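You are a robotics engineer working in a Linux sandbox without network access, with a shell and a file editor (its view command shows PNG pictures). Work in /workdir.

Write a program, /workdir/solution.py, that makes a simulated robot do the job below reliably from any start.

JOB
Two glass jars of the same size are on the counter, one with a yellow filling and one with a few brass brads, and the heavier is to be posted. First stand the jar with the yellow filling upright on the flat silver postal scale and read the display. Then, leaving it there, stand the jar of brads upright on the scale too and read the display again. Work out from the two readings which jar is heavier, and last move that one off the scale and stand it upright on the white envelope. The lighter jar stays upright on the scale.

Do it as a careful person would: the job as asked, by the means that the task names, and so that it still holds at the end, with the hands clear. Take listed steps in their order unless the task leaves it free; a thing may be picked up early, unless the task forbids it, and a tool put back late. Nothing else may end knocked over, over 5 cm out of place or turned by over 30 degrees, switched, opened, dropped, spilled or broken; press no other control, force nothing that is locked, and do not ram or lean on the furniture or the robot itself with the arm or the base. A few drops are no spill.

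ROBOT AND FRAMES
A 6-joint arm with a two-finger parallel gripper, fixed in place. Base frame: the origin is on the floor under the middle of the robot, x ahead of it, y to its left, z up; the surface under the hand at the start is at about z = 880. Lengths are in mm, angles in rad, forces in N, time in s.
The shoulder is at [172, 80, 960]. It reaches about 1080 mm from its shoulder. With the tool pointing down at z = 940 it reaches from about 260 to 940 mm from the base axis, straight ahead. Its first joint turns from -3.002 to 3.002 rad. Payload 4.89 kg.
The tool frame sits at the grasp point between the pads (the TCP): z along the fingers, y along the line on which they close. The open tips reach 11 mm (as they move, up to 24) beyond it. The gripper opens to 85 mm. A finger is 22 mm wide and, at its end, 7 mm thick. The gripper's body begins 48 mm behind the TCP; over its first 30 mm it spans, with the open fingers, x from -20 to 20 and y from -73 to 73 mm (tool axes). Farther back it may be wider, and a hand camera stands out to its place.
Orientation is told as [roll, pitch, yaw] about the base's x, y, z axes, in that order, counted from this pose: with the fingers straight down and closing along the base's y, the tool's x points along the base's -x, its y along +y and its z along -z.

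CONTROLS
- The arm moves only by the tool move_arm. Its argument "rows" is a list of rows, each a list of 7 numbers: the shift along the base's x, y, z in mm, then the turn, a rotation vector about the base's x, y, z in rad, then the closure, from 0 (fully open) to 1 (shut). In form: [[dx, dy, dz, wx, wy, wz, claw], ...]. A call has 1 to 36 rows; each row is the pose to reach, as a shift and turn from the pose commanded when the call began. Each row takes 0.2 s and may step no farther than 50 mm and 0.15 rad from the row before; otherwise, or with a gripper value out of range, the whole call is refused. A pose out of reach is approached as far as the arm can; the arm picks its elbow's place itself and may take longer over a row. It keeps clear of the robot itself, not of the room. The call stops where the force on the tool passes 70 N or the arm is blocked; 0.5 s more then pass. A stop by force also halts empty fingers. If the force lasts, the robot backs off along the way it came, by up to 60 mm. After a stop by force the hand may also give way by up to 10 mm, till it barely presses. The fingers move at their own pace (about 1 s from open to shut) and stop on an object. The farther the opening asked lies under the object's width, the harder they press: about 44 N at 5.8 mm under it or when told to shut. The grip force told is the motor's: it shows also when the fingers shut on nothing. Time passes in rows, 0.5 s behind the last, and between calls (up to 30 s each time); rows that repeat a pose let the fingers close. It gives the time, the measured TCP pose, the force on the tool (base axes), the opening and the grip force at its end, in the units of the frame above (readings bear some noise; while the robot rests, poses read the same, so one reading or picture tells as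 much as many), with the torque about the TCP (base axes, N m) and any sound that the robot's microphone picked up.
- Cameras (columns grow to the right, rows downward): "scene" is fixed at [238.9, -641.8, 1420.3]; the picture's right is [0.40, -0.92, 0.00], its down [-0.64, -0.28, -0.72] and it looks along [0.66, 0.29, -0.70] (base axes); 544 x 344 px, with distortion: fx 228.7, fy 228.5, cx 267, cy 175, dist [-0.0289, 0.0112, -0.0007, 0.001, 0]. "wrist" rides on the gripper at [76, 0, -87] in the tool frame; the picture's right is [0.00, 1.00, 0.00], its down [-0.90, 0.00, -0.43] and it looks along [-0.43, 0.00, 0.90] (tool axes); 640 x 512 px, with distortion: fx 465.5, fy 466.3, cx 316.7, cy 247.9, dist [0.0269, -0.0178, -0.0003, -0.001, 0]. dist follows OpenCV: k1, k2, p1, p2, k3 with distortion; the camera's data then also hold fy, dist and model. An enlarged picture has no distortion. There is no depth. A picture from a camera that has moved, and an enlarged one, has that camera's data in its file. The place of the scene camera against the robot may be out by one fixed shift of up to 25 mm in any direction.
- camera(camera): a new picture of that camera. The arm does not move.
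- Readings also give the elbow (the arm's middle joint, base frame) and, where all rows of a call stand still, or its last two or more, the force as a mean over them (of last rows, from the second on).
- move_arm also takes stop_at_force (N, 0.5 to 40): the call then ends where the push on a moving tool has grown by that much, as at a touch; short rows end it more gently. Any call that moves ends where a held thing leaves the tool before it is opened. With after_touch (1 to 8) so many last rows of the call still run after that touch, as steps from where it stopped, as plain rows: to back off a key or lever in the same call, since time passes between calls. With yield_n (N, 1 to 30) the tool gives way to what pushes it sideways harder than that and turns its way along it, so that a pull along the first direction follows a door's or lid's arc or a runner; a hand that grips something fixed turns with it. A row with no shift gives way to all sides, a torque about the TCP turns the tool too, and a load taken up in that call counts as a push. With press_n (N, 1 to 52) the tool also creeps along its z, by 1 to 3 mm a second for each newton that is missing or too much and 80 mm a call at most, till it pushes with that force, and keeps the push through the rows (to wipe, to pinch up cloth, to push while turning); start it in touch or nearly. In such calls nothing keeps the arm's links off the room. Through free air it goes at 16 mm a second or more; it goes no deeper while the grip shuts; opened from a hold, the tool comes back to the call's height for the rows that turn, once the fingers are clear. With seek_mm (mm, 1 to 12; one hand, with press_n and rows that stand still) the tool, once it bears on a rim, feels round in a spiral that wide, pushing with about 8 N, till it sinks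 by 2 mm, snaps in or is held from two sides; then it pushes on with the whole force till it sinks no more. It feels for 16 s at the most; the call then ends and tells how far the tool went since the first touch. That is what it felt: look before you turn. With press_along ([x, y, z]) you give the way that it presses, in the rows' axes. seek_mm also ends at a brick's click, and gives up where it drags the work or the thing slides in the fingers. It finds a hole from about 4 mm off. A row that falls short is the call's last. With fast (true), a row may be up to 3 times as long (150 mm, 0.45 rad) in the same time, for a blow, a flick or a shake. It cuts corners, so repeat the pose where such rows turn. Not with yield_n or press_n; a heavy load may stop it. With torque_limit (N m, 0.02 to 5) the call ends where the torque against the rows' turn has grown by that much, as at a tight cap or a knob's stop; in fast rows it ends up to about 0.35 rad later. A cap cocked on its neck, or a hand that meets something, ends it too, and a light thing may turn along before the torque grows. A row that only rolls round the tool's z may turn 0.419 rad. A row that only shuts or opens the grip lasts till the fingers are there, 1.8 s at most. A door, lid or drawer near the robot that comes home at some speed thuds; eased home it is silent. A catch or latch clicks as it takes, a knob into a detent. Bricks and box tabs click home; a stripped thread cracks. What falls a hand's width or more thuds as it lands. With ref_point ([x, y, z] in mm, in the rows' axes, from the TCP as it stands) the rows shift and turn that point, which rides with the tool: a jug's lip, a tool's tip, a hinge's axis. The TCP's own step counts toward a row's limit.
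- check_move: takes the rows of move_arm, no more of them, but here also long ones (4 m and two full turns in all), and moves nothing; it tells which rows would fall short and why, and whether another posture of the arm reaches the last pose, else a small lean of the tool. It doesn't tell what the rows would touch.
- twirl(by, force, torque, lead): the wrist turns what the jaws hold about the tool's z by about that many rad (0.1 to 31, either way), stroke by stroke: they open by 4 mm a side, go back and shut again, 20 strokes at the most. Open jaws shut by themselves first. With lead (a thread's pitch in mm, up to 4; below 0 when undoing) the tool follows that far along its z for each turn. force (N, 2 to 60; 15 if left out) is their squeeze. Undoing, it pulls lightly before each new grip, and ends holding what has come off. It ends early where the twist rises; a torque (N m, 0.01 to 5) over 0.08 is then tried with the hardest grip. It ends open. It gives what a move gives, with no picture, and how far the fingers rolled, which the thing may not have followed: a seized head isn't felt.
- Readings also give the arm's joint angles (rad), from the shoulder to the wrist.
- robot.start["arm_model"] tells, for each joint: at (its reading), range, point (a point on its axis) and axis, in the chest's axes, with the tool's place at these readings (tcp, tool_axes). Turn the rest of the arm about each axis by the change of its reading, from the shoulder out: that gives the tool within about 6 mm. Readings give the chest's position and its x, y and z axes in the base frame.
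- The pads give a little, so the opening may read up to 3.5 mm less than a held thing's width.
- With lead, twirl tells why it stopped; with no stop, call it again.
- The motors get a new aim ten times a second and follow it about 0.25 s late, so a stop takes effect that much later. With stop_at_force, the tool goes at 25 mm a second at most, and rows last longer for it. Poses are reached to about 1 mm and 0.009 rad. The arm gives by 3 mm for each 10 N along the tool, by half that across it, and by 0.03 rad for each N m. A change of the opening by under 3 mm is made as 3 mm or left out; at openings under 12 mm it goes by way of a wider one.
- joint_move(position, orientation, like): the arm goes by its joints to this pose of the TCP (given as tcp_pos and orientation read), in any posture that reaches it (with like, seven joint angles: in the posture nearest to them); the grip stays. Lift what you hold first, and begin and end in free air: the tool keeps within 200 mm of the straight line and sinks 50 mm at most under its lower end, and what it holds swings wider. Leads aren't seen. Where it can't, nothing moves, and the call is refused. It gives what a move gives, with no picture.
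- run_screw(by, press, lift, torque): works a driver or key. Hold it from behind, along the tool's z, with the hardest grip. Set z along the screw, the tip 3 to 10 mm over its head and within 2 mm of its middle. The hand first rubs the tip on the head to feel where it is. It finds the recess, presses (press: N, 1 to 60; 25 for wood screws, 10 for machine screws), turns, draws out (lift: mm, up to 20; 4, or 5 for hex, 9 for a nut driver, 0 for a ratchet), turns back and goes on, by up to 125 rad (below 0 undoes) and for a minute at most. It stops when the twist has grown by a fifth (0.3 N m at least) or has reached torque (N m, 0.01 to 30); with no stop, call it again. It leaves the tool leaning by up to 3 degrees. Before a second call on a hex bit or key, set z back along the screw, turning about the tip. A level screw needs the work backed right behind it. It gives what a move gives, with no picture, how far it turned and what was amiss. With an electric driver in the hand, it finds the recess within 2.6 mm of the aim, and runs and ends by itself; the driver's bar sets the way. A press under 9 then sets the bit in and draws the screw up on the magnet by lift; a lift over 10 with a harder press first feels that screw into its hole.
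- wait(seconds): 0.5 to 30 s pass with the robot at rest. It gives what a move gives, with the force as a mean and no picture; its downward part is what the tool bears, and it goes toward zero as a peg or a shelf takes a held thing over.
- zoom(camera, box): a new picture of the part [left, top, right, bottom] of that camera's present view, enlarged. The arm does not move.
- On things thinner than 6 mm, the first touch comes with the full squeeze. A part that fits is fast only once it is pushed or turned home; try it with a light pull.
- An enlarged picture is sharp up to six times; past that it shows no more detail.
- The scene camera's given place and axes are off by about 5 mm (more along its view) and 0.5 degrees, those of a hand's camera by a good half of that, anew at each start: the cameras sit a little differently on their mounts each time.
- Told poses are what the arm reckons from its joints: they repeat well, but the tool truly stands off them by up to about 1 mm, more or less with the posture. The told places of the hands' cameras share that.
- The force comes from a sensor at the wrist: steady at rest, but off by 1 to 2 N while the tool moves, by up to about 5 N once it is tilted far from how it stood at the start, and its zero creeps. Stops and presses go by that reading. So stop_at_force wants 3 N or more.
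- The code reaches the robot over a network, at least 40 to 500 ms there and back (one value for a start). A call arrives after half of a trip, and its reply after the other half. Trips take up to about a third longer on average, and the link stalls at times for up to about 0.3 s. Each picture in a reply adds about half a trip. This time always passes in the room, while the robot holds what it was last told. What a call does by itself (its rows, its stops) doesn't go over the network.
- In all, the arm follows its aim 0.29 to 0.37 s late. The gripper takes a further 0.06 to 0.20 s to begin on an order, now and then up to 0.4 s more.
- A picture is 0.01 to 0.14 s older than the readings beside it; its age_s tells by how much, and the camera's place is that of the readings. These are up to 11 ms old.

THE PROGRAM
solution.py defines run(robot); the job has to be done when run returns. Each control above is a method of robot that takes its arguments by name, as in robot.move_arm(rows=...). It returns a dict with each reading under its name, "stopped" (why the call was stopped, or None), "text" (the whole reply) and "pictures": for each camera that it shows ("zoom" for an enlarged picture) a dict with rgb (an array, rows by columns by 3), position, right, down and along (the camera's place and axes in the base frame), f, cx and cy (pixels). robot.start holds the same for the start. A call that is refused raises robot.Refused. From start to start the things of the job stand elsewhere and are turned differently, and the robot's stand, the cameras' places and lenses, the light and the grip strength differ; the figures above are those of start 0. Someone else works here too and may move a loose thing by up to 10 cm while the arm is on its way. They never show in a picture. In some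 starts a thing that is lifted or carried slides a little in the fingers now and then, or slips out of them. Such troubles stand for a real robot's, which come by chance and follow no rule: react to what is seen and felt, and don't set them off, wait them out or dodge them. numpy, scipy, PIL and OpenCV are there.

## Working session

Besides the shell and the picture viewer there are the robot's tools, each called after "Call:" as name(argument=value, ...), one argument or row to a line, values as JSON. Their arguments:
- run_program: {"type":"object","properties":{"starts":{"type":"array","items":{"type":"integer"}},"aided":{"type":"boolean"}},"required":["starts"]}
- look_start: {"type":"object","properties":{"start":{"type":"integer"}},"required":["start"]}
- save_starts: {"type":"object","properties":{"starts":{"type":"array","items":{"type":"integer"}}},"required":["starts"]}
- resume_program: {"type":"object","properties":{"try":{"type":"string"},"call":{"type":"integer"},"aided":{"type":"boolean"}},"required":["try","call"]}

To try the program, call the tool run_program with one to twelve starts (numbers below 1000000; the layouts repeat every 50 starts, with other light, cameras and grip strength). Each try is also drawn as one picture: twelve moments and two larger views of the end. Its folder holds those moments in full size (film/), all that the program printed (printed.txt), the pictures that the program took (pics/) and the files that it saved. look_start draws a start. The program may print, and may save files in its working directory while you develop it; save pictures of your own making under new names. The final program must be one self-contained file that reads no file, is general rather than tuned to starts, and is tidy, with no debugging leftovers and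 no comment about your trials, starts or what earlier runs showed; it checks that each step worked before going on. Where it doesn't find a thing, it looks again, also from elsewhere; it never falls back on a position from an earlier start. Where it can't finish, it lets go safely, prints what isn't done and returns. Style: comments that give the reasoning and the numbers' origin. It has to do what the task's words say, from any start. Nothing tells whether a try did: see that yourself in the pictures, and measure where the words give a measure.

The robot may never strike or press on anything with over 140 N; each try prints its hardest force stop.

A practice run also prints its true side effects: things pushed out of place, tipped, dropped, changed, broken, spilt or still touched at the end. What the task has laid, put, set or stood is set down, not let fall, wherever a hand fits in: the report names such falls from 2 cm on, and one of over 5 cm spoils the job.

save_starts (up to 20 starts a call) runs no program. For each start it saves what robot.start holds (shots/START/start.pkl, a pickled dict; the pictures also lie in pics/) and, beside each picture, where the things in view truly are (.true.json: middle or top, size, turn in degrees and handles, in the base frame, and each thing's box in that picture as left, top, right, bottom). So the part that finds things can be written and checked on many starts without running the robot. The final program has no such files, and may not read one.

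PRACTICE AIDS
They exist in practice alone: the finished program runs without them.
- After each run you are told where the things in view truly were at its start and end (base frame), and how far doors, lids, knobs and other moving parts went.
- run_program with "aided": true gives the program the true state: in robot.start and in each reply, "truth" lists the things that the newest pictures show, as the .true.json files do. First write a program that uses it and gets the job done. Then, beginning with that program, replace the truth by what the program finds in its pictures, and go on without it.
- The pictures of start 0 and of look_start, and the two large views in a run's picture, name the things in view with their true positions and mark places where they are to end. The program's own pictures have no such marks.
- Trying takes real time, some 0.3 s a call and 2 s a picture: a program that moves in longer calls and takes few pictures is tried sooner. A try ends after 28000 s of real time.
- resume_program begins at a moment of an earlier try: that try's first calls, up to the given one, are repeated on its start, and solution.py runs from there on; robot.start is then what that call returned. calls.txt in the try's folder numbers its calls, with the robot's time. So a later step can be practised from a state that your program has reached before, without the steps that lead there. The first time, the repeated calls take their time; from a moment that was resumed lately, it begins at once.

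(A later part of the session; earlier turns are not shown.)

Call:
run_program(
  starts=[1141,1242,1343,1444,1545,1646,1747,1848,1949,2015,2117,2228],
  aided=false,
)

```text
start 1141: the program ran to its end; ended at 203 s after 96 calls; force stops 0; side effects: none; picture: runs/020_start1141/film.png
truly, at the start (base frame, mm): bell jar middle [550.0, -460.0, 921.0], turned 90.0 degrees; postal scale pan top [588.0, -295.0, 898.0], turned -90.0 degrees; brad jar middle [420.0, -460.0, 921.0], turned 90.0 degrees; envelope middle [474.0, -647.0, 881.0], turned 98.0 degrees; lid middle [420.0, -460.0, 959.0], turned 90.0 degrees; lid middle [550.0, -460.0, 959.0], turned 90.0 degrees; brass brad middle [433.0, -462.0, 892.0], turned 61.0 degrees; brass brad middle [425.0, -473.0, 892.0], turned 47.0 degrees; brass brad middle [420.0, -460.0, 892.0], turned 76.0 degrees; brass brad middle [411.0, -470.0, 892.0], turned 28.0 degrees; brass brad middle [416.0, -447.0, 892.0], turned 1.0 degrees; brass brad middle [407.0, -457.0, 892.0], turned -77.0 degrees; postal scale tare button middle [484.0, -350.0, 899.0], slid to -0.0 (shut 0.0, open 2.0); postal scale middle [570.0, -295.0, 889.0], turned -90.0 degrees; wax pellet middle [656.0, -465.0, 888.0], turned 108.0 degrees; wax pellet middle [656.0, -489.0, 888.0], turned 51.0 degrees
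truly, at the end (base frame, mm): bell jar middle [623.0, -277.0, 939.0], turned 94.0 degrees; postal scale pan top [588.0, -295.0, 898.0], turned -90.0 degrees; brad jar middle [475.0, -647.0, 924.0], turned 95.0 degrees; envelope middle [474.0, -647.0, 881.0], turned 98.0 degrees; lid middle [623.0, -277.0, 977.0], turned 94.0 degrees; bag sealer arm middle [625.0, -40.0, 1027.0], turned to -0.0 degrees (shut 0.0, open 24.0); postal scale tare button middle [484.0, -350.0, 899.0], slid to -0.0 (shut 0.0, open 2.0); postal scale middle [570.0, -295.0, 889.0], turned -90.0 degrees; wax pellet middle [656.0, -441.0, 888.0], turned 55.0 degrees; pencil sharpener middle [790.0, -350.0, 934.0], turned -90.0 degrees; wax pellet middle [656.0, -465.0, 888.0], turned 108.0 degrees; wax pellet middle [684.0, -441.0, 888.0], turned 55.0 degrees; coloured pencil middle [812.0, -202.0, 957.0], turned 174.0 degrees; wax pellet middle [684.0, -465.0, 888.0], turned 117.0 degrees; wax pellet middle [656.0, -489.0, 888.0], turned 51.0 degrees; wax dish middle [670.0, -465.0, 886.0], turned -90.0 degrees
truly, parts that move: postal scale tare button slides from 0 (shut) to 2 (open) mm: -0 at the start, -0 to -0 on the way, -0 at the end; badge press lever turns from 0 (shut) to 55 (open) degrees: -0 at the start, -0 to -0 on the way, -0 at the end; bag sealer arm turns from 0 (shut) to 24 (open) degrees: -0 at the start, -0 to -0 on the way, -0 at the end; wax warmer power switch slides from 0 (shut) to 14 (open) mm: 0 at the start, 0 to 0 on the way, 0 at the end; shavings tray slides from 0 (shut) to 60 (open) mm: 0 at the start, 0 to 0 on the way, 0 at the end; badge die tray slides from 0 (shut) to 125 (open) mm: 0 at the start, 0 to 0 on the way, 0 at the end; badge press ram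 slides from 0 (shut) to 29 (open) mm: -0 at the start, -0 to -0 on the way, -0 at the end; counter badge drawer slides from 0 (shut) to 330 (open) mm: 0 at the start, 0 to 0 on the way, 0 at the end
The display read 170 g, then 347 g: the yellow jar weighs 170 g, the brad jar 177 g.
Done: the brad jar stands on the envelope and the yellow jar on the scale.

start 1242: the program ran to its end; ended at 210 s after 96 calls; force stops 0; side effects: none; picture: runs/020_start1242/film.png
truly, at the start (base frame, mm): bell jar middle [550.0, -510.0, 921.0], turned 90.0 degrees; postal scale pan top [588.0, -345.0, 898.0], turned -90.0 degrees; brad jar middle [420.0, -510.0, 921.0], turned 90.0 degrees; envelope middle [488.0, -681.0, 881.0], turned -53.0 degrees; lid middle [420.0, -510.0, 959.0], turned 90.0 degrees; brass brad middle [415.0, -497.0, 892.0], turned 1.0 degrees; brass brad middle [407.0, -508.0, 892.0], turned -77.0 degrees; postal scale tare button middle [484.0, -400.0, 899.0], slid to -0.0 (shut 0.0, open 2.0); brass brad middle [429.0, -500.0, 892.0], turned -56.0 degrees; brass brad middle [420.0, -510.0, 892.0], turned 76.0 degrees; brass brad middle [411.0, -520.0, 892.0], turned 28.0 degrees; brass brad middle [433.0, -512.0, 892.0], turned 61.0 degrees; brass brad middle [425.0, -523.0, 892.0], turned 47.0 degrees; lid middle [550.0, -510.0, 959.0], turned 90.0 degrees; card sleeve middle [420.0, -150.0, 883.0], turned 180.0 degrees; postal scale middle [570.0, -345.0, 889.0], turned -90.0 degrees
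truly, at the end (base frame, mm): bell jar middle [623.0, -327.0, 939.0], turned 90.0 degrees; postal scale pan top [588.0, -345.0, 898.0], turned -90.0 degrees; brad jar middle [490.0, -681.0, 924.0], turned 90.0 degrees; envelope middle [488.0, -681.0, 881.0], turned -53.0 degrees; lid middle [623.0, -327.0, 977.0], turned 90.0 degrees; postal scale tare button middle [484.0, -400.0, 899.0], slid to -0.0 (shut 0.0, open 2.0); bag sealer arm middle [625.0, -90.0, 1027.0], turned to -0.0 degrees (shut 0.0, open 24.0); postal scale middle [570.0, -345.0, 889.0], turned -90.0 degrees; wax pellet middle [656.0, -491.0, 888.0], turned 55.0 degrees; pencil sharpener middle [790.0, -400.0, 934.0], turned -90.0 degrees; wax pellet middle [656.0, -515.0, 888.0], turned 108.0 degrees; wax pellet middle [684.0, -491.0, 888.0], turned 55.0 degrees; coloured pencil middle [812.0, -252.0, 957.0], turned 174.0 degrees; wax pellet middle [684.0, -515.0, 888.0], turned 117.0 degrees; wax pellet middle [656.0, -539.0, 888.0], turned 51.0 degrees; wax dish middle [670.0, -515.0, 886.0], turned -90.0 degrees
truly, parts that move: postal scale tare button slides from 0 (shut) to 2 (open) mm: -0 at the start, -0 to -0 on the way, -0 at the end; bag sealer arm turns from 0 (shut) to 24 (open) degrees: -0 at the start, -0 to -0 on the way, -0 at the end; badge press lever turns from 0 (shut) to 55 (open) degrees: -0 at the start, -0 to -0 on the way, -0 at the end; wax warmer power switch slides from 0 (shut) to 14 (open) mm: 0 at the start, 0 to 0 on the way, 0 at the end; shavings tray slides from 0 (shut) to 60 (open) mm: 0 at the start, 0 to 0 on the way, 0 at the end; counter mailing drawer slides from 0 (shut) to 330 (open) mm: 0 at the start, 0 to 0 on the way, 0 at the end; counter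 badge drawer slides from 0 (shut) to 330 (open) mm: 0 at the start, 0 to 0 on the way, 0 at the end; badge die tray slides from 0 (shut) to 125 (open) mm: 0 at the start, 0 to 0 on the way, 0 at the end
The display read 170 g, then 347 g: the yellow jar weighs 170 g, the brad jar 177 g.
Once more: the brad jar slipped or met something.
Done: the brad jar stands on the envelope and the yellow jar on the scale.

start 1343: the program ran to its end; ended at 197 s after 96 calls; force stops 0; side effects: none; picture: runs/020_start1343/film.png
truly, at the start (base frame, mm): bell jar middle [550.0, -460.0, 921.0], turned 90.0 degrees; postal scale pan top [588.0, -295.0, 898.0], turned -90.0 degrees; brad jar middle [420.0, -460.0, 921.0], turned 90.0 degrees; envelope middle [448.0, -612.0, 881.0], turned 165.0 degrees; bag sealer arm middle [625.0, -40.0, 1027.0], turned to -0.0 degrees (shut 0.0, open 24.0); bag sealer middle [650.0, -103.0, 924.0], turned -90.0 degrees; price labeller print button middle [484.0, 78.0, 923.0], slid to -0.0 (shut 0.0, open 3.0); price labeller six dollar button middle [448.0, 72.0, 923.0], slid to -0.0 (shut 0.0, open 3.0); price labeller middle [500.0, 153.0, 925.0], turned -90.0 degrees; price labeller five dollar button middle [448.0, 104.0, 923.0], slid to -0.0 (shut 0.0, open 3.0); price labeller power switch middle [488.0, 167.0, 926.0], slid to 0.0 (shut 0.0, open 14.0); price labeller four dollar button middle [448.0, 136.0, 923.0], slid to -0.0 (shut 0.0, open 3.0); price labeller three dollar button middle [448.0, 168.0, 923.0], slid to -0.0 (shut 0.0, open 3.0); card sleeve middle [420.0, -100.0, 883.0], turned -180.0 degrees; price labeller cord middle [789.0, 109.0, 900.0]; coloured pencil middle [812.0, -202.0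, 957.0], turned 174.0 degrees
truly, at the end (base frame, mm): bell jar middle [622.0, -278.0, 939.0], turned 90.0 degrees; postal scale pan top [588.0, -295.0, 898.0], turned -90.0 degrees; brad jar middle [447.0, -613.0, 924.0], turned 91.0 degrees; envelope middle [448.0, -612.0, 881.0], turned 165.0 degrees; lid middle [622.0, -278.0, 977.0], turned 90.0 degrees; postal scale tare button middle [484.0, -350.0, 899.0], slid to -0.0 (shut 0.0, open 2.0); bag sealer arm middle [625.0, -40.0, 1027.0], turned to -0.0 degrees (shut 0.0, open 24.0); postal scale middle [570.0, -295.0, 889.0], turned -90.0 degrees; wax pellet middle [656.0, -441.0, 888.0], turned 55.0 degrees; pencil sharpener middle [790.0, -350.0, 934.0], turned -90.0 degrees; wax pellet middle [656.0, -465.0, 888.0], turned 108.0 degrees; wax pellet middle [684.0, -441.0, 888.0], turned 55.0 degrees; lid middle [447.0, -613.0, 961.0], turned 91.0 degrees; coloured pencil middle [812.0, -202.0, 957.0], turned 174.0 degrees; wax pellet middle [684.0, -465.0, 888.0], turned 117.0 degrees; wax pellet middle [656.0, -489.0, 888.0], turned 51.0 degrees
truly, parts that move: bag sealer arm turns from 0 (shut) to 24 (open) degrees: -0 at the start, -0 to -0 on the way, -0 at the end; price labeller print button slides from 0 (shut) to 3 (open) mm: -0 at the start, -0 to -0 on the way, -0 at the end; price labeller six dollar button slides from 0 (shut) to 3 (open) mm: -0 at the start, -0 to -0 on the way, -0 at the end; price labeller five dollar button slides from 0 (shut) to 3 (open) mm: -0 at the start, -0 to -0 on the way, -0 at the end; price labeller power switch slides from 0 (shut) to 14 (open) mm: 0 at the start, 0 to 0 on the way, 0 at the end; price labeller four dollar button slides from 0 (shut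) to 3 (open) mm: -0 at the start, -0 to -0 on the way, -0 at the end; price labeller three dollar button slides from 0 (shut) to 3 (open) mm: -0 at the start, -0 to -0 on the way, -0 at the end; postal scale tare button slides from 0 (shut) to 2 (open) mm: -0 at the start, -0 to -0 on the way, -0 at the end
The display read 170 g, then 347 g: the yellow jar weighs 170 g, the brad jar 177 g.
Done: the brad jar stands on the envelope and the yellow jar on the scale.

start 1444: the program ran to its end; ended at 209 s after 96 calls; force stops 0; side effects: none; picture: runs/020_start1444/film.png
truly, at the start (base frame, mm): bell jar middle [500.0, -410.0, 921.0], turned 90.0 degrees; postal scale pan top [538.0, -245.0, 898.0], turned -90.0 degrees; brad jar middle [370.0, -410.0, 921.0], turned 90.0 degrees; envelope middle [489.0, -563.0, 881.0], turned 71.0 degrees; bag sealer arm middle [575.0, 10.0, 1027.0], turned to -0.0 degrees (shut 0.0, open 24.0); postal scale middle [520.0, -245.0, 889.0], turned -90.0 degrees; bag sealer middle [600.0, -54.0, 924.0], turned -90.0 degrees; coloured pencil middle [762.0, -152.0, 957.0], turned 174.0 degrees; postal scale tare button middle [434.0, -300.0, 899.0], slid to -0.0 (shut 0.0, open 2.0); coloured pencil middle [782.0, -179.0, 958.0], turned -66.0 degrees; coloured pencil middle [796.0, -148.0, 957.0], turned 54.0 degrees; card sleeve middle [370.0, -50.0, 883.0], turned -180.0 degrees; lid middle [500.0, -410.0, 959.0], turned 90.0 degrees; pen cup middle [780.0, -160.0, 928.0], turned 90.0 degrees; pencil sharpener middle [740.0, -300.0, 934.0], turned -90.0 degrees; shavings tray middle [728.0, -300.0, 900.0], slid to 0.0 (shut 0.0, open 60.0)
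truly, at the end (base frame, mm): bell jar middle [574.0, -227.0, 939.0], turned 90.0 degrees; postal scale pan top [538.0, -245.0, 898.0], turned -90.0 degrees; brad jar middle [489.0, -563.0, 924.0], turned 90.0 degrees; envelope middle [489.0, -563.0, 881.0], turned 71.0 degrees; lid middle [574.0, -227.0, 977.0], turned 90.0 degrees; postal scale tare button middle [434.0, -300.0, 899.0], slid to -0.0 (shut 0.0, open 2.0); bag sealer arm middle [575.0, 10.0, 1027.0], turned to -0.0 degrees (shut 0.0, open 24.0); postal scale middle [520.0, -245.0, 889.0], turned -90.0 degrees; wax pellet middle [606.0, -391.0, 888.0], turned 55.0 degrees; lid middle [489.0, -563.0, 961.0], turned 90.0 degrees; pencil sharpener middle [740.0, -300.0, 934.0], turned -90.0 degrees; wax pellet middle [606.0, -415.0, 888.0], turned 108.0 degrees; wax pellet middle [634.0, -391.0, 888.0], turned 55.0 degrees; coloured pencil middle [762.0, -152.0, 957.0], turned 174.0 degrees; wax pellet middle [634.0, -415.0, 888.0], turned 117.0 degrees; wax pellet middle [606.0, -439.0, 888.0], turned 51.0 degrees
truly, parts that move: bag sealer arm turns from 0 (shut) to 24 (open) degrees: -0 at the start, -0 to -0 on the way, -0 at the end; postal scale tare button slides from 0 (shut) to 2 (open) mm: -0 at the start, -0 to -0 on the way, -0 at the end; shavings tray slides from 0 (shut) to 60 (open) mm: 0 at the start, 0 to 0 on the way, 0 at the end; badge press lever turns from 0 (shut) to 55 (open) degrees: -0 at the start, -0 to -0 on the way, -0 at the end; wax warmer power switch slides from 0 (shut) to 14 (open) mm: 0 at the start, 0 to 0 on the way, 0 at the end; badge press ram slides from 0 (shut) to 29 (open) mm: -0 at the start, -0 to -0 on the way, -0 at the end; badge die tray slides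 from 0 (shut) to 125 (open) mm: 0 at the start, 0 to 0 on the way, 0 at the end
The display read 170 g, then 347 g: the yellow jar weighs 170 g, the brad jar 177 g.
Done: the brad jar stands on the envelope and the yellow jar on the scale.

start 1545: the program ran to its end; ended at 206 s after 96 calls; force stops 0; side effects: none; picture: runs/020_start1545/film.png
truly, at the start (base frame, mm): bell jar middle [550.0, -410.0, 921.0], turned 90.0 degrees; postal scale pan top [588.0, -245.0, 898.0], turned -90.0 degrees; brad jar middle [420.0, -410.0, 921.0], turned 90.0 degrees; envelope middle [428.0, -555.0, 881.0], turned 119.0 degrees; lid middle [420.0, -410.0, 959.0], turned 90.0 degrees; brass brad middle [411.0, -420.0, 892.0], turned 28.0 degrees; brass brad middle [407.0, -407.0, 892.0], turned -77.0 degrees; brass brad middle [425.0, -423.0, 892.0], turned 47.0 degrees; brass brad middle [420.0, -410.0, 892.0], turned 76.0 degrees; brass brad middle [416.0, -397.0, 892.0], turned 1.0 degrees; brass brad middle [433.0, -412.0, 892.0], turned 61.0 degrees; brass brad middle [429.0, -400.0, 892.0], turned -56.0 degrees; lid middle [550.0, -410.0, 959.0], turned 90.0 degrees; postal scale tare button middle [484.0, -300.0, 899.0], slid to -0.0 (shut 0.0, open 2.0)
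truly, at the end (base frame, mm): bell jar middle [623.0, -227.0, 939.0], turned 90.0 degrees; postal scale pan top [588.0, -245.0, 898.0], turned -90.0 degrees; brad jar middle [429.0, -556.0, 924.0], turned 90.0 degrees; envelope middle [428.0, -555.0, 881.0], turned 119.0 degrees; lid middle [623.0, -227.0, 977.0], turned 90.0 degrees; bag sealer arm middle [625.0, 10.0, 1027.0], turned to -0.0 degrees (shut 0.0, open 24.0); postal scale tare button middle [484.0, -300.0, 899.0], slid to -0.0 (shut 0.0, open 2.0); postal scale middle [570.0, -245.0, 889.0], turned -90.0 degrees; wax pellet middle [656.0, -391.0, 888.0], turned 55.0 degrees; pencil sharpener middle [790.0, -300.0, 934.0], turned -90.0 degrees; wax pellet middle [656.0, -415.0, 888.0], turned 108.0 degrees; wax pellet middle [684.0, -391.0, 888.0], turned 55.0 degrees; coloured pencil middle [812.0, -152.0, 957.0], turned 174.0 degrees; lid middle [429.0, -556.0, 961.0], turned 90.0 degrees; wax pellet middle [684.0, -415.0, 888.0], turned 117.0 degrees; wax pellet middle [656.0, -439.0, 888.0], turned 51.0 degrees
truly, parts that move: postal scale tare button slides from 0 (shut) to 2 (open) mm: -0 at the start, -0 to -0 on the way, -0 at the end; bag sealer arm turns from 0 (shut) to 24 (open) degrees: -0 at the start, -0 to -0 on the way, -0 at the end; wax warmer power switch slides from 0 (shut) to 14 (open) mm: 0 at the start, 0 to 0 on the way, 0 at the end; shavings tray slides from 0 (shut) to 60 (open) mm: 0 at the start, 0 to 0 on the way, 0 at the end; counter badge drawer slides from 0 (shut) to 330 (open) mm: 0 at the start, 0 to 0 on the way, 0 at the end
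The display read 170 g, then 347 g: the yellow jar weighs 170 g, the brad jar 177 g.
Done: the brad jar stands on the envelope and the yellow jar on the scale.

start 1646: the program ran to its end; ended at 180 s after 86 calls; force stops 0; side effects: none; picture: runs/020_start1646/film.png
truly, at the start (base frame, mm): bell jar middle [500.0, -460.0, 921.0], turned 90.0 degrees; postal scale pan top [538.0, -295.0, 898.0], turned -90.0 degrees; brad jar middle [370.0, -460.0, 921.0], turned 90.0 degrees; envelope middle [503.0, -586.0, 881.0], turned 90.0 degrees; lid middle [370.0, -460.0, 959.0], turned 90.0 degrees; postal scale tare button middle [434.0, -350.0, 899.0], slid to -0.0 (shut 0.0, open 2.0); lid middle [500.0, -460.0, 959.0], turned 90.0 degrees; brass brad middle [366.0, -447.0, 892.0], turned 1.0 degrees; brass brad middle [379.0, -450.0, 892.0], turned -56.0 degrees; brass brad middle [357.0, -457.0, 892.0], turned -77.0 degrees; brass brad middle [370.0, -460.0, 892.0], turned 76.0 degrees; brass brad middle [383.0, -462.0, 892.0], turned 61.0 degrees; brass brad middle [361.0, -470.0, 892.0], turned 28.0 degrees; postal scale middle [520.0, -295.0, 889.0], turned -90.0 degrees; card sleeve middle [370.0, -100.0, 883.0], turned -180.0 degrees; wax pellet middle [606.0, -441.0, 888.0], turned 55.0 degrees
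truly, at the end (base frame, mm): bell jar middle [574.0, -277.0, 939.0], turned 90.0 degrees; postal scale pan top [538.0, -295.0, 898.0], turned -90.0 degrees; brad jar middle [502.0, -586.0, 924.0], turned 90.0 degrees; envelope middle [503.0, -586.0, 881.0], turned 90.0 degrees; lid middle [574.0, -277.0, 977.0], turned 90.0 degrees; bag sealer arm middle [575.0, -40.0, 1027.0], turned to -0.0 degrees (shut 0.0, open 24.0); postal scale tare button middle [434.0, -350.0, 899.0], slid to -0.0 (shut 0.0, open 2.0); postal scale middle [520.0, -295.0, 889.0], turned -90.0 degrees; lid middle [502.0, -586.0, 961.0], turned 90.0 degrees; wax pellet middle [606.0, -441.0, 888.0], turned 55.0 degrees; pencil sharpener middle [740.0, -350.0, 934.0], turned -90.0 degrees; wax pellet middle [606.0, -465.0, 888.0], turned 108.0 degrees; wax pellet middle [634.0, -441.0, 888.0], turned 55.0 degrees; coloured pencil middle [762.0, -202.0, 957.0], turned 174.0 degrees; wax pellet middle [634.0, -465.0, 888.0], turned 117.0 degrees; wax pellet middle [606.0, -489.0, 888.0], turned 51.0 degrees
truly, parts that move: postal scale tare button slides from 0 (shut) to 2 (open) mm: -0 at the start, -0 to -0 on the way, -0 at the end; bag sealer arm turns from 0 (shut) to 24 (open) degrees: -0 at the start, -0 to -0 on the way, -0 at the end; badge press lever turns from 0 (shut) to 55 (open) degrees: -0 at the start, -0 to -0 on the way, -0 at the end; wax warmer power switch slides from 0 (shut) to 14 (open) mm: 0 at the start, 0 to 0 on the way, 0 at the end; shavings tray slides from 0 (shut) to 60 (open) mm: 0 at the start, 0 to 0 on the way, 0 at the end; badge press ram slides from 0 (shut) to 29 (open) mm: -0 at the start, -0 to -0 on the way, -0 at the end
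The display read 170 g, then 347 g: the yellow jar weighs 170 g, the brad jar 177 g.
Done: the brad jar stands on the envelope and the yellow jar on the scale.

start 1747: the program ran to its end; ended at 212 s after 96 calls; force stops 0; side effects: none; picture: runs/020_start1747/film.png
truly, at the start (base frame, mm): bell jar middle [600.0, -460.0, 921.0], turned 90.0 degrees; postal scale pan top [638.0, -295.0, 898.0], turned -90.0 degrees; brad jar middle [470.0, -460.0, 921.0], turned 90.0 degrees; envelope middle [460.0, -630.0, 881.0], turned 3.0 degrees; lid middle [470.0, -460.0, 959.0], turned 90.0 degrees; brass brad middle [457.0, -457.0, 892.0], turned -77.0 degrees; brass brad middle [461.0, -470.0, 892.0], turned 28.0 degrees; brass brad middle [466.0, -447.0, 892.0], turned 1.0 degrees; brass brad middle [470.0, -460.0, 892.0], turned 76.0 degrees; brass brad middle [475.0, -473.0, 892.0], turned 47.0 degrees; brass brad middle [479.0, -450.0, 892.0], turned -56.0 degrees; brass brad middle [483.0, -462.0, 892.0], turned 61.0 degrees
truly, at the end (base frame, mm): bell jar middle [673.0, -278.0, 939.0], turned 90.0 degrees; postal scale pan top [638.0, -295.0, 898.0], turned -90.0 degrees; brad jar middle [460.0, -631.0, 924.0], turned 90.0 degrees; envelope middle [460.0, -630.0, 881.0], turned 3.0 degrees; lid middle [673.0, -278.0, 977.0], turned 90.0 degrees; bag sealer arm middle [675.0, -40.0, 1027.0], turned to -0.0 degrees (shut 0.0, open 24.0); postal scale tare button middle [534.0, -350.0, 899.0], slid to -0.0 (shut 0.0, open 2.0); postal scale middle [620.0, -295.0, 889.0], turned -90.0 degrees; wax pellet middle [706.0, -441.0, 888.0], turned 55.0 degrees; pencil sharpener middle [840.0, -350.0, 934.0], turned -90.0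 degrees; wax pellet middle [706.0, -465.0, 888.0], turned 108.0 degrees; wax pellet middle [734.0, -441.0, 888.0], turned 55.0 degrees; coloured pencil middle [862.0, -202.0, 957.0], turned 174.0 degrees; wax pellet middle [734.0, -465.0, 888.0], turned 117.0 degrees; wax pellet middle [706.0, -489.0, 888.0], turned 51.0 degrees; wax dish middle [720.0, -465.0, 886.0], turned -90.0 degrees
truly, parts that move: bag sealer arm turns from 0 (shut) to 24 (open) degrees: -0 at the start, -0 to -0 on the way, -0 at the end; postal scale tare button slides from 0 (shut) to 2 (open) mm: -0 at the start, -0 to -0 on the way, -0 at the end; badge press lever turns from 0 (shut) to 55 (open) degrees: -0 at the start, -0 to -0 on the way, -0 at the end; wax warmer power switch slides from 0 (shut) to 14 (open) mm: 0 at the start, 0 to 0 on the way, 0 at the end; shavings tray slides from 0 (shut) to 60 (open) mm: 0 at the start, 0 to 0 on the way, 0 at the end; counter mailing drawer slides from 0 (shut) to 330 (open) mm: 0 at the start, 0 to 0 on the way, 0 at the end; counter badge drawer slides from 0 (shut) to 330 (open) mm: 0 at the start, 0 to 0 on the way, 0 at the end; badge die tray slides from 0 (shut) to 125 (open) mm: 0 at the start, 0 to 0 on the way, 0 at the end
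The display read 170 g, then 347 g: the yellow jar weighs 170 g, the brad jar 177 g.
Done: the brad jar stands on the envelope and the yellow jar on the scale.

start 1848: the program ran to its end; ended at 210 s after 101 calls; force stops 0; side effects: none; picture: runs/020_start1848/film.png
truly, at the start (base frame, mm): bell jar middle [550.0, -510.0, 921.0], turned 90.0 degrees; postal scale pan top [588.0, -345.0, 898.0], turned -90.0 degrees; brad jar middle [420.0, -510.0, 921.0], turned 90.0 degrees; envelope middle [538.0, -672.0, 881.0], turned -50.0 degrees; lid middle [420.0, -510.0, 959.0], turned 90.0 degrees; postal scale tare button middle [484.0, -400.0, 899.0], slid to -0.0 (shut 0.0, open 2.0); brass brad middle [416.0, -497.0, 892.0], turned 1.0 degrees; brass brad middle [407.0, -507.0, 892.0], turned -77.0 degrees; brass brad middle [429.0, -500.0, 892.0], turned -56.0 degrees; brass brad middle [420.0, -510.0, 892.0], turned 76.0 degrees; brass brad middle [411.0, -520.0, 892.0], turned 28.0 degrees; lid middle [550.0, -510.0, 959.0], turned 90.0 degrees; brass brad middle [433.0, -512.0, 892.0], turned 61.0 degrees; brass brad middle [425.0, -523.0, 892.0], turned 47.0 degrees; postal scale middle [570.0, -345.0, 889.0], turned -90.0 degrees; card sleeve middle [420.0, -150.0, 883.0], turned -180.0 degrees
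truly, at the end (base frame, mm): bell jar middle [623.0, -327.0, 939.0], turned 90.0 degrees; postal scale pan top [588.0, -345.0, 898.0], turned -90.0 degrees; brad jar middle [537.0, -671.0, 924.0], turned 89.0 degrees; envelope middle [538.0, -672.0, 881.0], turned -50.0 degrees; lid middle [623.0, -327.0, 977.0], turned 90.0 degrees; bag sealer arm middle [625.0, -90.0, 1027.0], turned to -0.0 degrees (shut 0.0, open 24.0); postal scale tare button middle [484.0, -400.0, 899.0], slid to -0.0 (shut 0.0, open 2.0); postal scale middle [570.0, -345.0, 889.0], turned -90.0 degrees; wax pellet middle [656.0, -491.0, 888.0], turned 55.0 degrees; pencil sharpener middle [790.0, -400.0, 934.0], turned -90.0 degrees; wax pellet middle [656.0, -515.0, 888.0], turned 108.0 degrees; lid middle [537.0, -671.0, 961.0], turned 89.0 degrees; wax pellet middle [684.0, -491.0, 888.0], turned 55.0 degrees; coloured pencil middle [812.0, -252.0, 957.0], turned 174.0 degrees; wax pellet middle [684.0, -515.0, 888.0], turned 117.0 degrees; wax pellet middle [656.0, -539.0, 888.0], turned 51.0 degrees
truly, parts that move: postal scale tare button slides from 0 (shut) to 2 (open) mm: -0 at the start, -0 to -0 on the way, -0 at the end; bag sealer arm turns from 0 (shut) to 24 (open) degrees: -0 at the start, -0 to -0 on the way, -0 at the end; wax warmer power switch slides from 0 (shut) to 14 (open) mm: 0 at the start, 0 to 0 on the way, 0 at the end; shavings tray slides from 0 (shut) to 60 (open) mm: 0 at the start, 0 to 0 on the way, 0 at the end; badge die tray slides from 0 (shut) to 125 (open) mm: 0 at the start, 0 to 0 on the way, 0 at the end
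Once more: the brad jar slipped or met something.
The display read 170 g, then 347 g: the yellow jar weighs 170 g, the brad jar 177 g.
Done: the brad jar stands on the envelope and the yellow jar on the scale.

start 1949: the program ran to its end; ended at 173 s after 90 calls; force stops 0; side effects: none; picture: runs/020_start1949/film.png
truly, at the start (base frame, mm): bell jar middle [600.0, -460.0, 921.0], turned 90.0 degrees; postal scale pan top [638.0, -295.0, 898.0], turned -90.0 degrees; brad jar middle [470.0, -460.0, 921.0], turned 90.0 degrees; envelope middle [597.0, -620.0, 881.0], turned 64.0 degrees; bag sealer arm middle [675.0, -40.0, 1027.0], turned to -0.0 degrees (shut 0.0, open 24.0); postal scale middle [620.0, -295.0, 889.0], turned -90.0 degrees; card sleeve middle [470.0, -100.0, 883.0], turned -180.0 degrees; postal scale tare button middle [534.0, -350.0, 899.0], slid to -0.0 (shut 0.0, open 2.0); bag sealer middle [700.0, -103.0, 924.0], turned -90.0 degrees; lid middle [600.0, -460.0, 959.0], turned 90.0 degrees; lid middle [470.0, -460.0, 959.0], turned 90.0 degrees; price labeller print button middle [534.0, 78.0, 923.0], slid to -0.0 (shut 0.0, open 3.0); coloured pencil middle [862.0, -202.0, 957.0], turned 174.0 degrees; coloured pencil middle [882.0, -229.0, 958.0], turned -66.0 degrees; wax pellet middle [706.0, -441.0, 888.0], turned 55.0 degrees; pencil sharpener middle [840.0, -350.0, 934.0], turned -90.0 degrees
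truly, at the end (base frame, mm): bell jar middle [671.0, -275.0, 939.0], turned 90.0 degrees; postal scale pan top [638.0, -295.0, 898.0], turned -90.0 degrees; brad jar middle [595.0, -618.0, 924.0], turned 90.0 degrees; envelope middle [597.0, -620.0, 881.0], turned 64.0 degrees; lid middle [671.0, -275.0, 977.0], turned 90.0 degrees; bag sealer arm middle [675.0, -40.0, 1027.0], turned to -0.0 degrees (shut 0.0, open 24.0); postal scale tare button middle [534.0, -350.0, 899.0], slid to -0.0 (shut 0.0, open 2.0); postal scale middle [620.0, -295.0, 889.0], turned -90.0 degrees; wax pellet middle [706.0, -441.0, 888.0], turned 55.0 degrees; pencil sharpener middle [840.0, -350.0, 934.0], turned -90.0 degrees; lid middle [595.0, -618.0, 961.0], turned 90.0 degrees; wax pellet middle [706.0, -465.0, 888.0], turned 108.0 degrees; wax pellet middle [734.0, -441.0, 888.0], turned 55.0 degrees; coloured pencil middle [862.0, -202.0, 957.0], turned 174.0 degrees; wax pellet middle [734.0, -465.0, 888.0], turned 117.0 degrees; wax pellet middle [706.0, -489.0, 888.0], turned 51.0 degrees
truly, parts that move: bag sealer arm turns from 0 (shut) to 24 (open) degrees: -0 at the start, -0 to -0 on the way, -0 at the end; postal scale tare button slides from 0 (shut) to 2 (open) mm: -0 at the start, -0 to -0 on the way, -0 at the end; price labeller print button slides from 0 (shut) to 3 (open) mm: -0 at the start, -0 to -0 on the way, -0 at the end; badge press lever turns from 0 (shut) to 55 (open) degrees: -0 at the start, -0 to -0 on the way, -0 at the end; wax warmer power switch slides from 0 (shut) to 14 (open) mm: 0 at the start, 0 to 0 on the way, 0 at the end; shavings tray slides from 0 (shut) to 60 (open) mm: 0 at the start, 0 to 0 on the way, 0 at the end; badge press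 ram slides from 0 (shut) to 29 (open) mm: -0 at the start, -0 to -0 on the way, -0 at the end; badge die tray slides from 0 (shut) to 125 (open) mm: 0 at the start, 0 to 0 on the way, 0 at the end
The display read 170 g, then 347 g: the yellow jar weighs 170 g, the brad jar 177 g.
Done: the brad jar stands on the envelope and the yellow jar on the scale.

start 2015: the program ran to its end; ended at 213 s after 96 calls; force stops 0; side effects: none; picture: runs/020_start2015/film.png
truly, at the start (base frame, mm): bell jar middle [550.0, -410.0, 921.0], turned 90.0 degrees; postal scale pan top [588.0, -245.0, 898.0], turned -90.0 degrees; brad jar middle [420.0, -410.0, 921.0], turned 90.0 degrees; envelope middle [448.0, -589.0, 881.0], turned -70.0 degrees; lid middle [420.0, -410.0, 959.0], turned 90.0 degrees; lid middle [550.0, -410.0, 959.0], turned 90.0 degrees; brass brad middle [425.0, -423.0, 892.0], turned 47.0 degrees; brass brad middle [411.0, -420.0, 892.0], turned 28.0 degrees; brass brad middle [407.0, -407.0, 892.0], turned -77.0 degrees; postal scale tare button middle [484.0, -300.0, 899.0], slid to -0.0 (shut 0.0, open 2.0); wax warmer power switch middle [664.0, -511.0, 902.0], slid to 0.0 (shut 0.0, open 14.0); badge press lever middle [610.0, -740.0, 1154.0], turned to -0.0 degrees (shut 0.0, open 55.0); wax pellet middle [656.0, -439.0, 888.0], turned 51.0 degrees; wax pellet middle [656.0, -415.0, 888.0], turned 108.0 degrees; wax pellet middle [656.0, -391.0, 888.0], turned 55.0 degrees; wax dish middle [670.0, -415.0, 886.0], turned -90.0 degrees
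truly, at the end (base frame, mm): bell jar middle [622.0, -228.0, 939.0], turned 90.0 degrees; postal scale pan top [588.0, -245.0, 898.0], turned -90.0 degrees; brad jar middle [448.0, -591.0, 924.0], turned 90.0 degrees; envelope middle [448.0, -589.0, 881.0], turned -70.0 degrees; lid middle [622.0, -228.0, 977.0], turned 90.0 degrees; postal scale tare button middle [484.0, -300.0, 899.0], slid to -0.0 (shut 0.0, open 2.0); bag sealer arm middle [625.0, 10.0, 1027.0], turned to -0.0 degrees (shut 0.0, open 24.0); postal scale middle [570.0, -245.0, 889.0], turned -90.0 degrees; wax pellet middle [656.0, -391.0, 888.0], turned 55.0 degrees; pencil sharpener middle [790.0, -300.0, 934.0], turned -90.0 degrees; wax pellet middle [656.0, -415.0, 888.0], turned 108.0 degrees; wax pellet middle [684.0, -391.0, 888.0], turned 55.0 degrees; coloured pencil middle [812.0, -152.0, 957.0], turned 174.0 degrees; wax pellet middle [684.0, -415.0, 888.0], turned 117.0 degrees; wax pellet middle [656.0, -439.0, 888.0], turned 51.0 degrees; wax dish middle [670.0, -415.0, 886.0], turned -90.0 degrees
truly, parts that move: postal scale tare button slides from 0 (shut) to 2 (open) mm: -0 at the start, -0 to -0 on the way, -0 at the end; wax warmer power switch slides from 0 (shut) to 14 (open) mm: 0 at the start, 0 to 0 on the way, 0 at the end; badge press lever turns from 0 (shut) to 55 (open) degrees: -0 at the start, -0 to -0 on the way, -0 at the end; bag sealer arm turns from 0 (shut) to 24 (open) degrees: -0 at the start, -0 to -0 on the way, -0 at the end; shavings tray slides from 0 (shut) to 60 (open) mm: 0 at the start, 0 to 0 on the way, 0 at the end; counter badge drawer slides from 0 (shut) to 330 (open) mm: 0 at the start, 0 to 0 on the way, 0 at the end; badge die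 tray slides from 0 (shut) to 125 (open) mm: 0 at the start, 0 to 0 on the way, 0 at the end; badge press ram slides from 0 (shut) to 29 (open) mm: -0 at the start, -0 to -0 on the way, -0 at the end
The display read 170 g, then 347 g: the yellow jar weighs 170 g, the brad jar 177 g.
Done: the brad jar stands on the envelope and the yellow jar on the scale.

start 2117: the program ran to its end; ended at 186 s after 96 calls; force stops 0; side effects: none; picture: runs/020_start2117/film.png
truly, at the start (base frame, mm): bell jar middle [500.0, -460.0, 921.0], turned 90.0 degrees; postal scale pan top [538.0, -295.0, 898.0], turned -90.0 degrees; brad jar middle [370.0, -460.0, 921.0], turned 90.0 degrees; envelope middle [458.0, -634.0, 881.0], turned 175.0 degrees; bag sealer arm middle [575.0, -40.0, 1027.0], turned to -0.0 degrees (shut 0.0, open 24.0); bag sealer middle [600.0, -104.0, 924.0], turned -90.0 degrees; coloured pencil middle [762.0, -202.0, 957.0], turned 174.0 degrees; price labeller print button middle [434.0, 78.0, 923.0], slid to -0.0 (shut 0.0, open 3.0); coloured pencil middle [796.0, -198.0, 957.0], turned 54.0 degrees; coloured pencil middle [782.0, -229.0, 958.0], turned -66.0 degrees; price labeller six dollar button middle [398.0, 72.0, 923.0], slid to -0.0 (shut 0.0, open 3.0); card sleeve middle [370.0, -100.0, 883.0], turned -180.0 degrees; postal scale middle [520.0, -295.0, 889.0], turned -90.0 degrees; price labeller middle [450.0, 153.0, 925.0], turned -90.0 degrees; pen cup middle [780.0, -210.0, 928.0], turned 90.0 degrees; bag sealer plug middle [888.0, -50.0, 1030.0], turned -90.0 degrees
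truly, at the end (base frame, mm): bell jar middle [571.0, -278.0, 939.0], turned 90.0 degrees; postal scale pan top [538.0, -295.0, 898.0], turned -90.0 degrees; brad jar middle [460.0, -636.0, 924.0], turned 89.0 degrees; envelope middle [458.0, -634.0, 881.0], turned 175.0 degrees; lid middle [571.0, -278.0, 977.0], turned 90.0 degrees; postal scale tare button middle [434.0, -350.0, 899.0], slid to -0.0 (shut 0.0, open 2.0); bag sealer arm middle [575.0, -40.0, 1027.0], turned to -0.0 degrees (shut 0.0, open 24.0); postal scale middle [520.0, -295.0, 889.0], turned -90.0 degrees; wax pellet middle [606.0, -441.0, 888.0], turned 55.0 degrees; pencil sharpener middle [740.0, -350.0, 934.0], turned -90.0 degrees; wax pellet middle [606.0, -465.0, 888.0], turned 108.0 degrees; wax pellet middle [634.0, -441.0, 888.0], turned 55.0 degrees; coloured pencil middle [762.0, -202.0, 957.0], turned 174.0 degrees; wax pellet middle [634.0, -465.0, 888.0], turned 117.0 degrees; wax pellet middle [606.0, -489.0, 888.0], turned 51.0 degrees; wax dish middle [620.0, -465.0, 886.0], turned -90.0 degrees
truly, parts that move: bag sealer arm turns from 0 (shut) to 24 (open) degrees: -0 at the start, -0 to -0 on the way, -0 at the end; price labeller print button slides from 0 (shut) to 3 (open) mm: -0 at the start, -0 to -0 on the way, -0 at the end; price labeller six dollar button slides from 0 (shut) to 3 (open) mm: -0 at the start, -0 to -0 on the way, -0 at the end; price labeller five dollar button slides from 0 (shut) to 3 (open) mm: -0 at the start, -0 to -0 on the way, -0 at the end; postal scale tare button slides from 0 (shut) to 2 (open) mm: -0 at the start, -0 to -0 on the way, -0 at the end; badge press lever turns from 0 (shut) to 55 (open) degrees: -0 at the start, -0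 to -0 on the way, -0 at the end; wax warmer power switch slides from 0 (shut) to 14 (open) mm: 0 at the start, 0 to 0 on the way, 0 at the end; shavings tray slides from 0 (shut) to 60 (open) mm: 0 at the start, 0 to 0 on the way, 0 at the end
The display read 170 g, then 347 g: the yellow jar weighs 170 g, the brad jar 177 g.
Done: the brad jar stands on the envelope and the yellow jar on the scale.

start 2228: the program ran to its end; ended at 183 s after 88 calls; force stops 0; side effects: none; picture: runs/020_start2228/film.png
truly, at the start (base frame, mm): bell jar middle [600.0, -460.0, 921.0], turned 90.0 degrees; postal scale pan top [638.0, -295.0, 898.0], turned -90.0 degrees; brad jar middle [470.0, -460.0, 921.0], turned 90.0 degrees; envelope middle [597.0, -637.0, 881.0], turned -63.0 degrees; lid middle [470.0, -460.0, 959.0], turned 90.0 degrees; brass brad middle [457.0, -457.0, 892.0], turned -77.0 degrees; brass brad middle [461.0, -470.0, 892.0], turned 28.0 degrees; brass brad middle [466.0, -447.0, 892.0], turned 1.0 degrees; brass brad middle [470.0, -460.0, 892.0], turned 76.0 degrees
truly, at the end (base frame, mm): bell jar middle [675.0, -276.0, 939.0], turned 89.0 degrees; postal scale pan top [638.0, -295.0, 898.0], turned -90.0 degrees; brad jar middle [598.0, -637.0, 924.0], turned 90.0 degrees; envelope middle [597.0, -637.0, 881.0], turned -63.0 degrees; lid middle [675.0, -276.0, 977.0], turned 89.0 degrees; bag sealer arm middle [675.0, -40.0, 1027.0], turned to -0.0 degrees (shut 0.0, open 24.0); postal scale tare button middle [534.0, -350.0, 899.0], slid to -0.0 (shut 0.0, open 2.0); postal scale middle [620.0, -295.0, 889.0], turned -90.0 degrees; pencil sharpener middle [840.0, -350.0, 934.0], turned -90.0 degrees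; wax pellet middle [706.0, -441.0, 888.0], turned 55.0 degrees; wax pellet middle [706.0, -465.0, 888.0], turned 108.0 degrees; wax pellet middle [734.0, -441.0, 888.0], turned 55.0 degrees; coloured pencil middle [862.0, -202.0, 957.0], turned 174.0 degrees; wax pellet middle [734.0, -465.0, 888.0], turned 117.0 degrees; wax pellet middle [706.0, -489.0, 888.0], turned 51.0 degrees; wax dish middle [720.0, -465.0, 886.0], turned -90.0 degrees
truly, parts that move: postal scale tare button slides from 0 (shut) to 2 (open) mm: -0 at the start, -0 to -0 on the way, -0 at the end; bag sealer arm turns from 0 (shut) to 24 (open) degrees: -0 at the start, -0 to -0 on the way, -0 at the end; badge press lever turns from 0 (shut) to 55 (open) degrees: -0 at the start, -0 to -0 on the way, -0 at the end; wax warmer power switch slides from 0 (shut) to 14 (open) mm: 0 at the start, 0 to 0 on the way, 0 at the end; shavings tray slides from 0 (shut) to 60 (open) mm: 0 at the start, 0 to 0 on the way, 0 at the end; counter mailing drawer slides from 0 (shut) to 330 (open) mm: 0 at the start, 0 to 0 on the way, 0 at the end; counter badge drawer slides from 0 (shut) to 330 (open) mm: 0 at the start, 0 to 0 on the way, 0 at the end; badge press ram slides from 0 (shut) to 29 (open) mm: -0 at the start, -0 to -0 on the way, -0 at the end
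The display read 170 g, then 347 g: the yellow jar weighs 170 g, the brad jar 177 g.
Done: the brad jar stands on the envelope and the yellow jar on the scale.
```

View /workdir/runs/020_start1242/film.png

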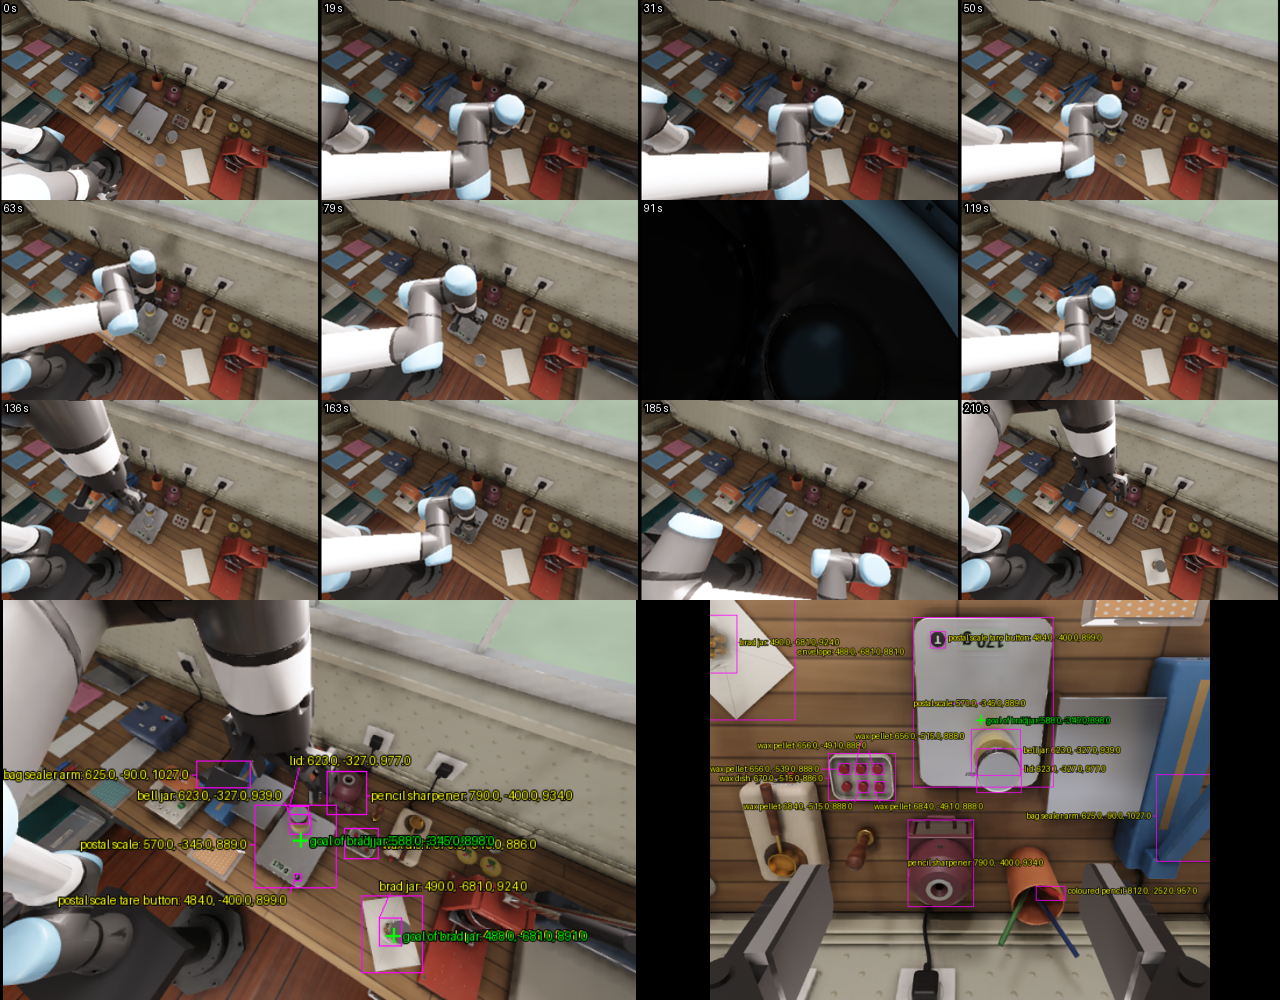

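View /workdir/runs/020_start1848/film.png

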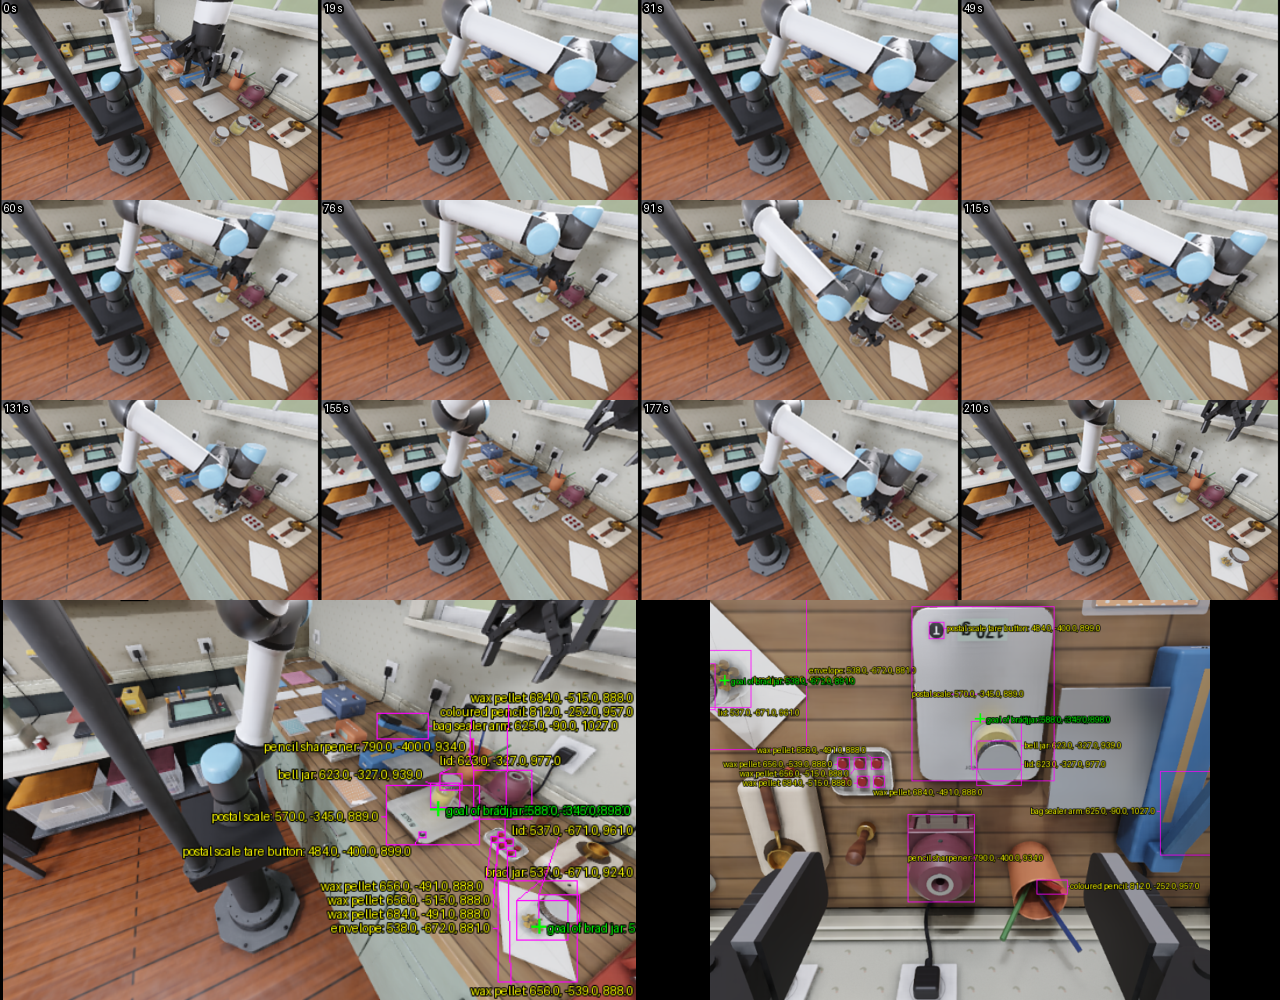

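```bash
cd /workdir/runs; ls 020_start1242 020_start1242/pics | head -60; cut -c1-220 020_start1242/calls.txt | sed -n 55,96p
```

```text
020_start1242:
calls.txt
film
film.png
pics
printed.txt
solution.py

020_start1242/pics:
000_scene.json
000_scene.png
000_wrist.json
000_wrist.png
004_wrist.json
004_wrist.png
006_wrist.json
006_wrist.png
010_wrist.json
010_wrist.png
013_wrist.json
013_wrist.png
017_wrist.json
017_wrist.png
021_wrist.json
021_wrist.png
028_wrist.json
028_wrist.png
039_wrist.json
039_wrist.png
042_wrist.json
042_wrist.png
046_wrist.json
046_wrist.png
050_wrist.json
050_wrist.png
054_wrist.json
054_wrist.png
056_wrist.json
056_wrist.png
060_wrist.json
060_wrist.png
067_wrist.json
067_wrist.png
077_wrist.json
077_wrist.png
079_wrist.json
079_wrist.png
083_wrist.json
083_wrist.png
086_wrist.json
086_wrist.png
090_wrist.json
090_wrist.png
092_wrist.json
092_wrist.png
096_wrist.json
096_wrist.png
113_wrist.json
113_wrist.png
115_wrist.json
55 125.3 s move_arm
56 127.7 s move_arm
57 129.7 s move_arm
58 130.1 s camera
59 133.5 s move_arm
60 133.8 s camera
61 135.7 s move_arm
62 138.1 s move_arm
63 138.4 s camera
64 139.9 s move_arm
65 141.4 s move_arm
66 141.7 s camera
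67 144.3 s move_arm
68 146.3 s move_arm
69 146.7 s camera
70 150.1 s move_arm
71 150.5 s camera
72 152.4 s move_arm
73 154.9 s move_arm
74 155.2 s camera
75 160.4 s move_arm
76 162.6 s move_arm
77 164.4 s move_arm
78 168.2 s move_arm
79 171.8 s move_arm
80 175.0 s move_arm
81 185.3 s move_arm
82 187.6 s move_arm
83 189.6 s move_arm
84 191.1 s move_arm
85 193.0 s move_arm
86 195.2 s move_arm
87 195.6 s camera
88 198.9 s move_arm
89 199.3 s camera
90 201.2 s move_arm
91 203.5 s move_arm
92 203.9 s camera
93 205.4 s move_arm
94 206.8 s move_arm
95 207.1 s camera
96 209.6 s move_arm
```

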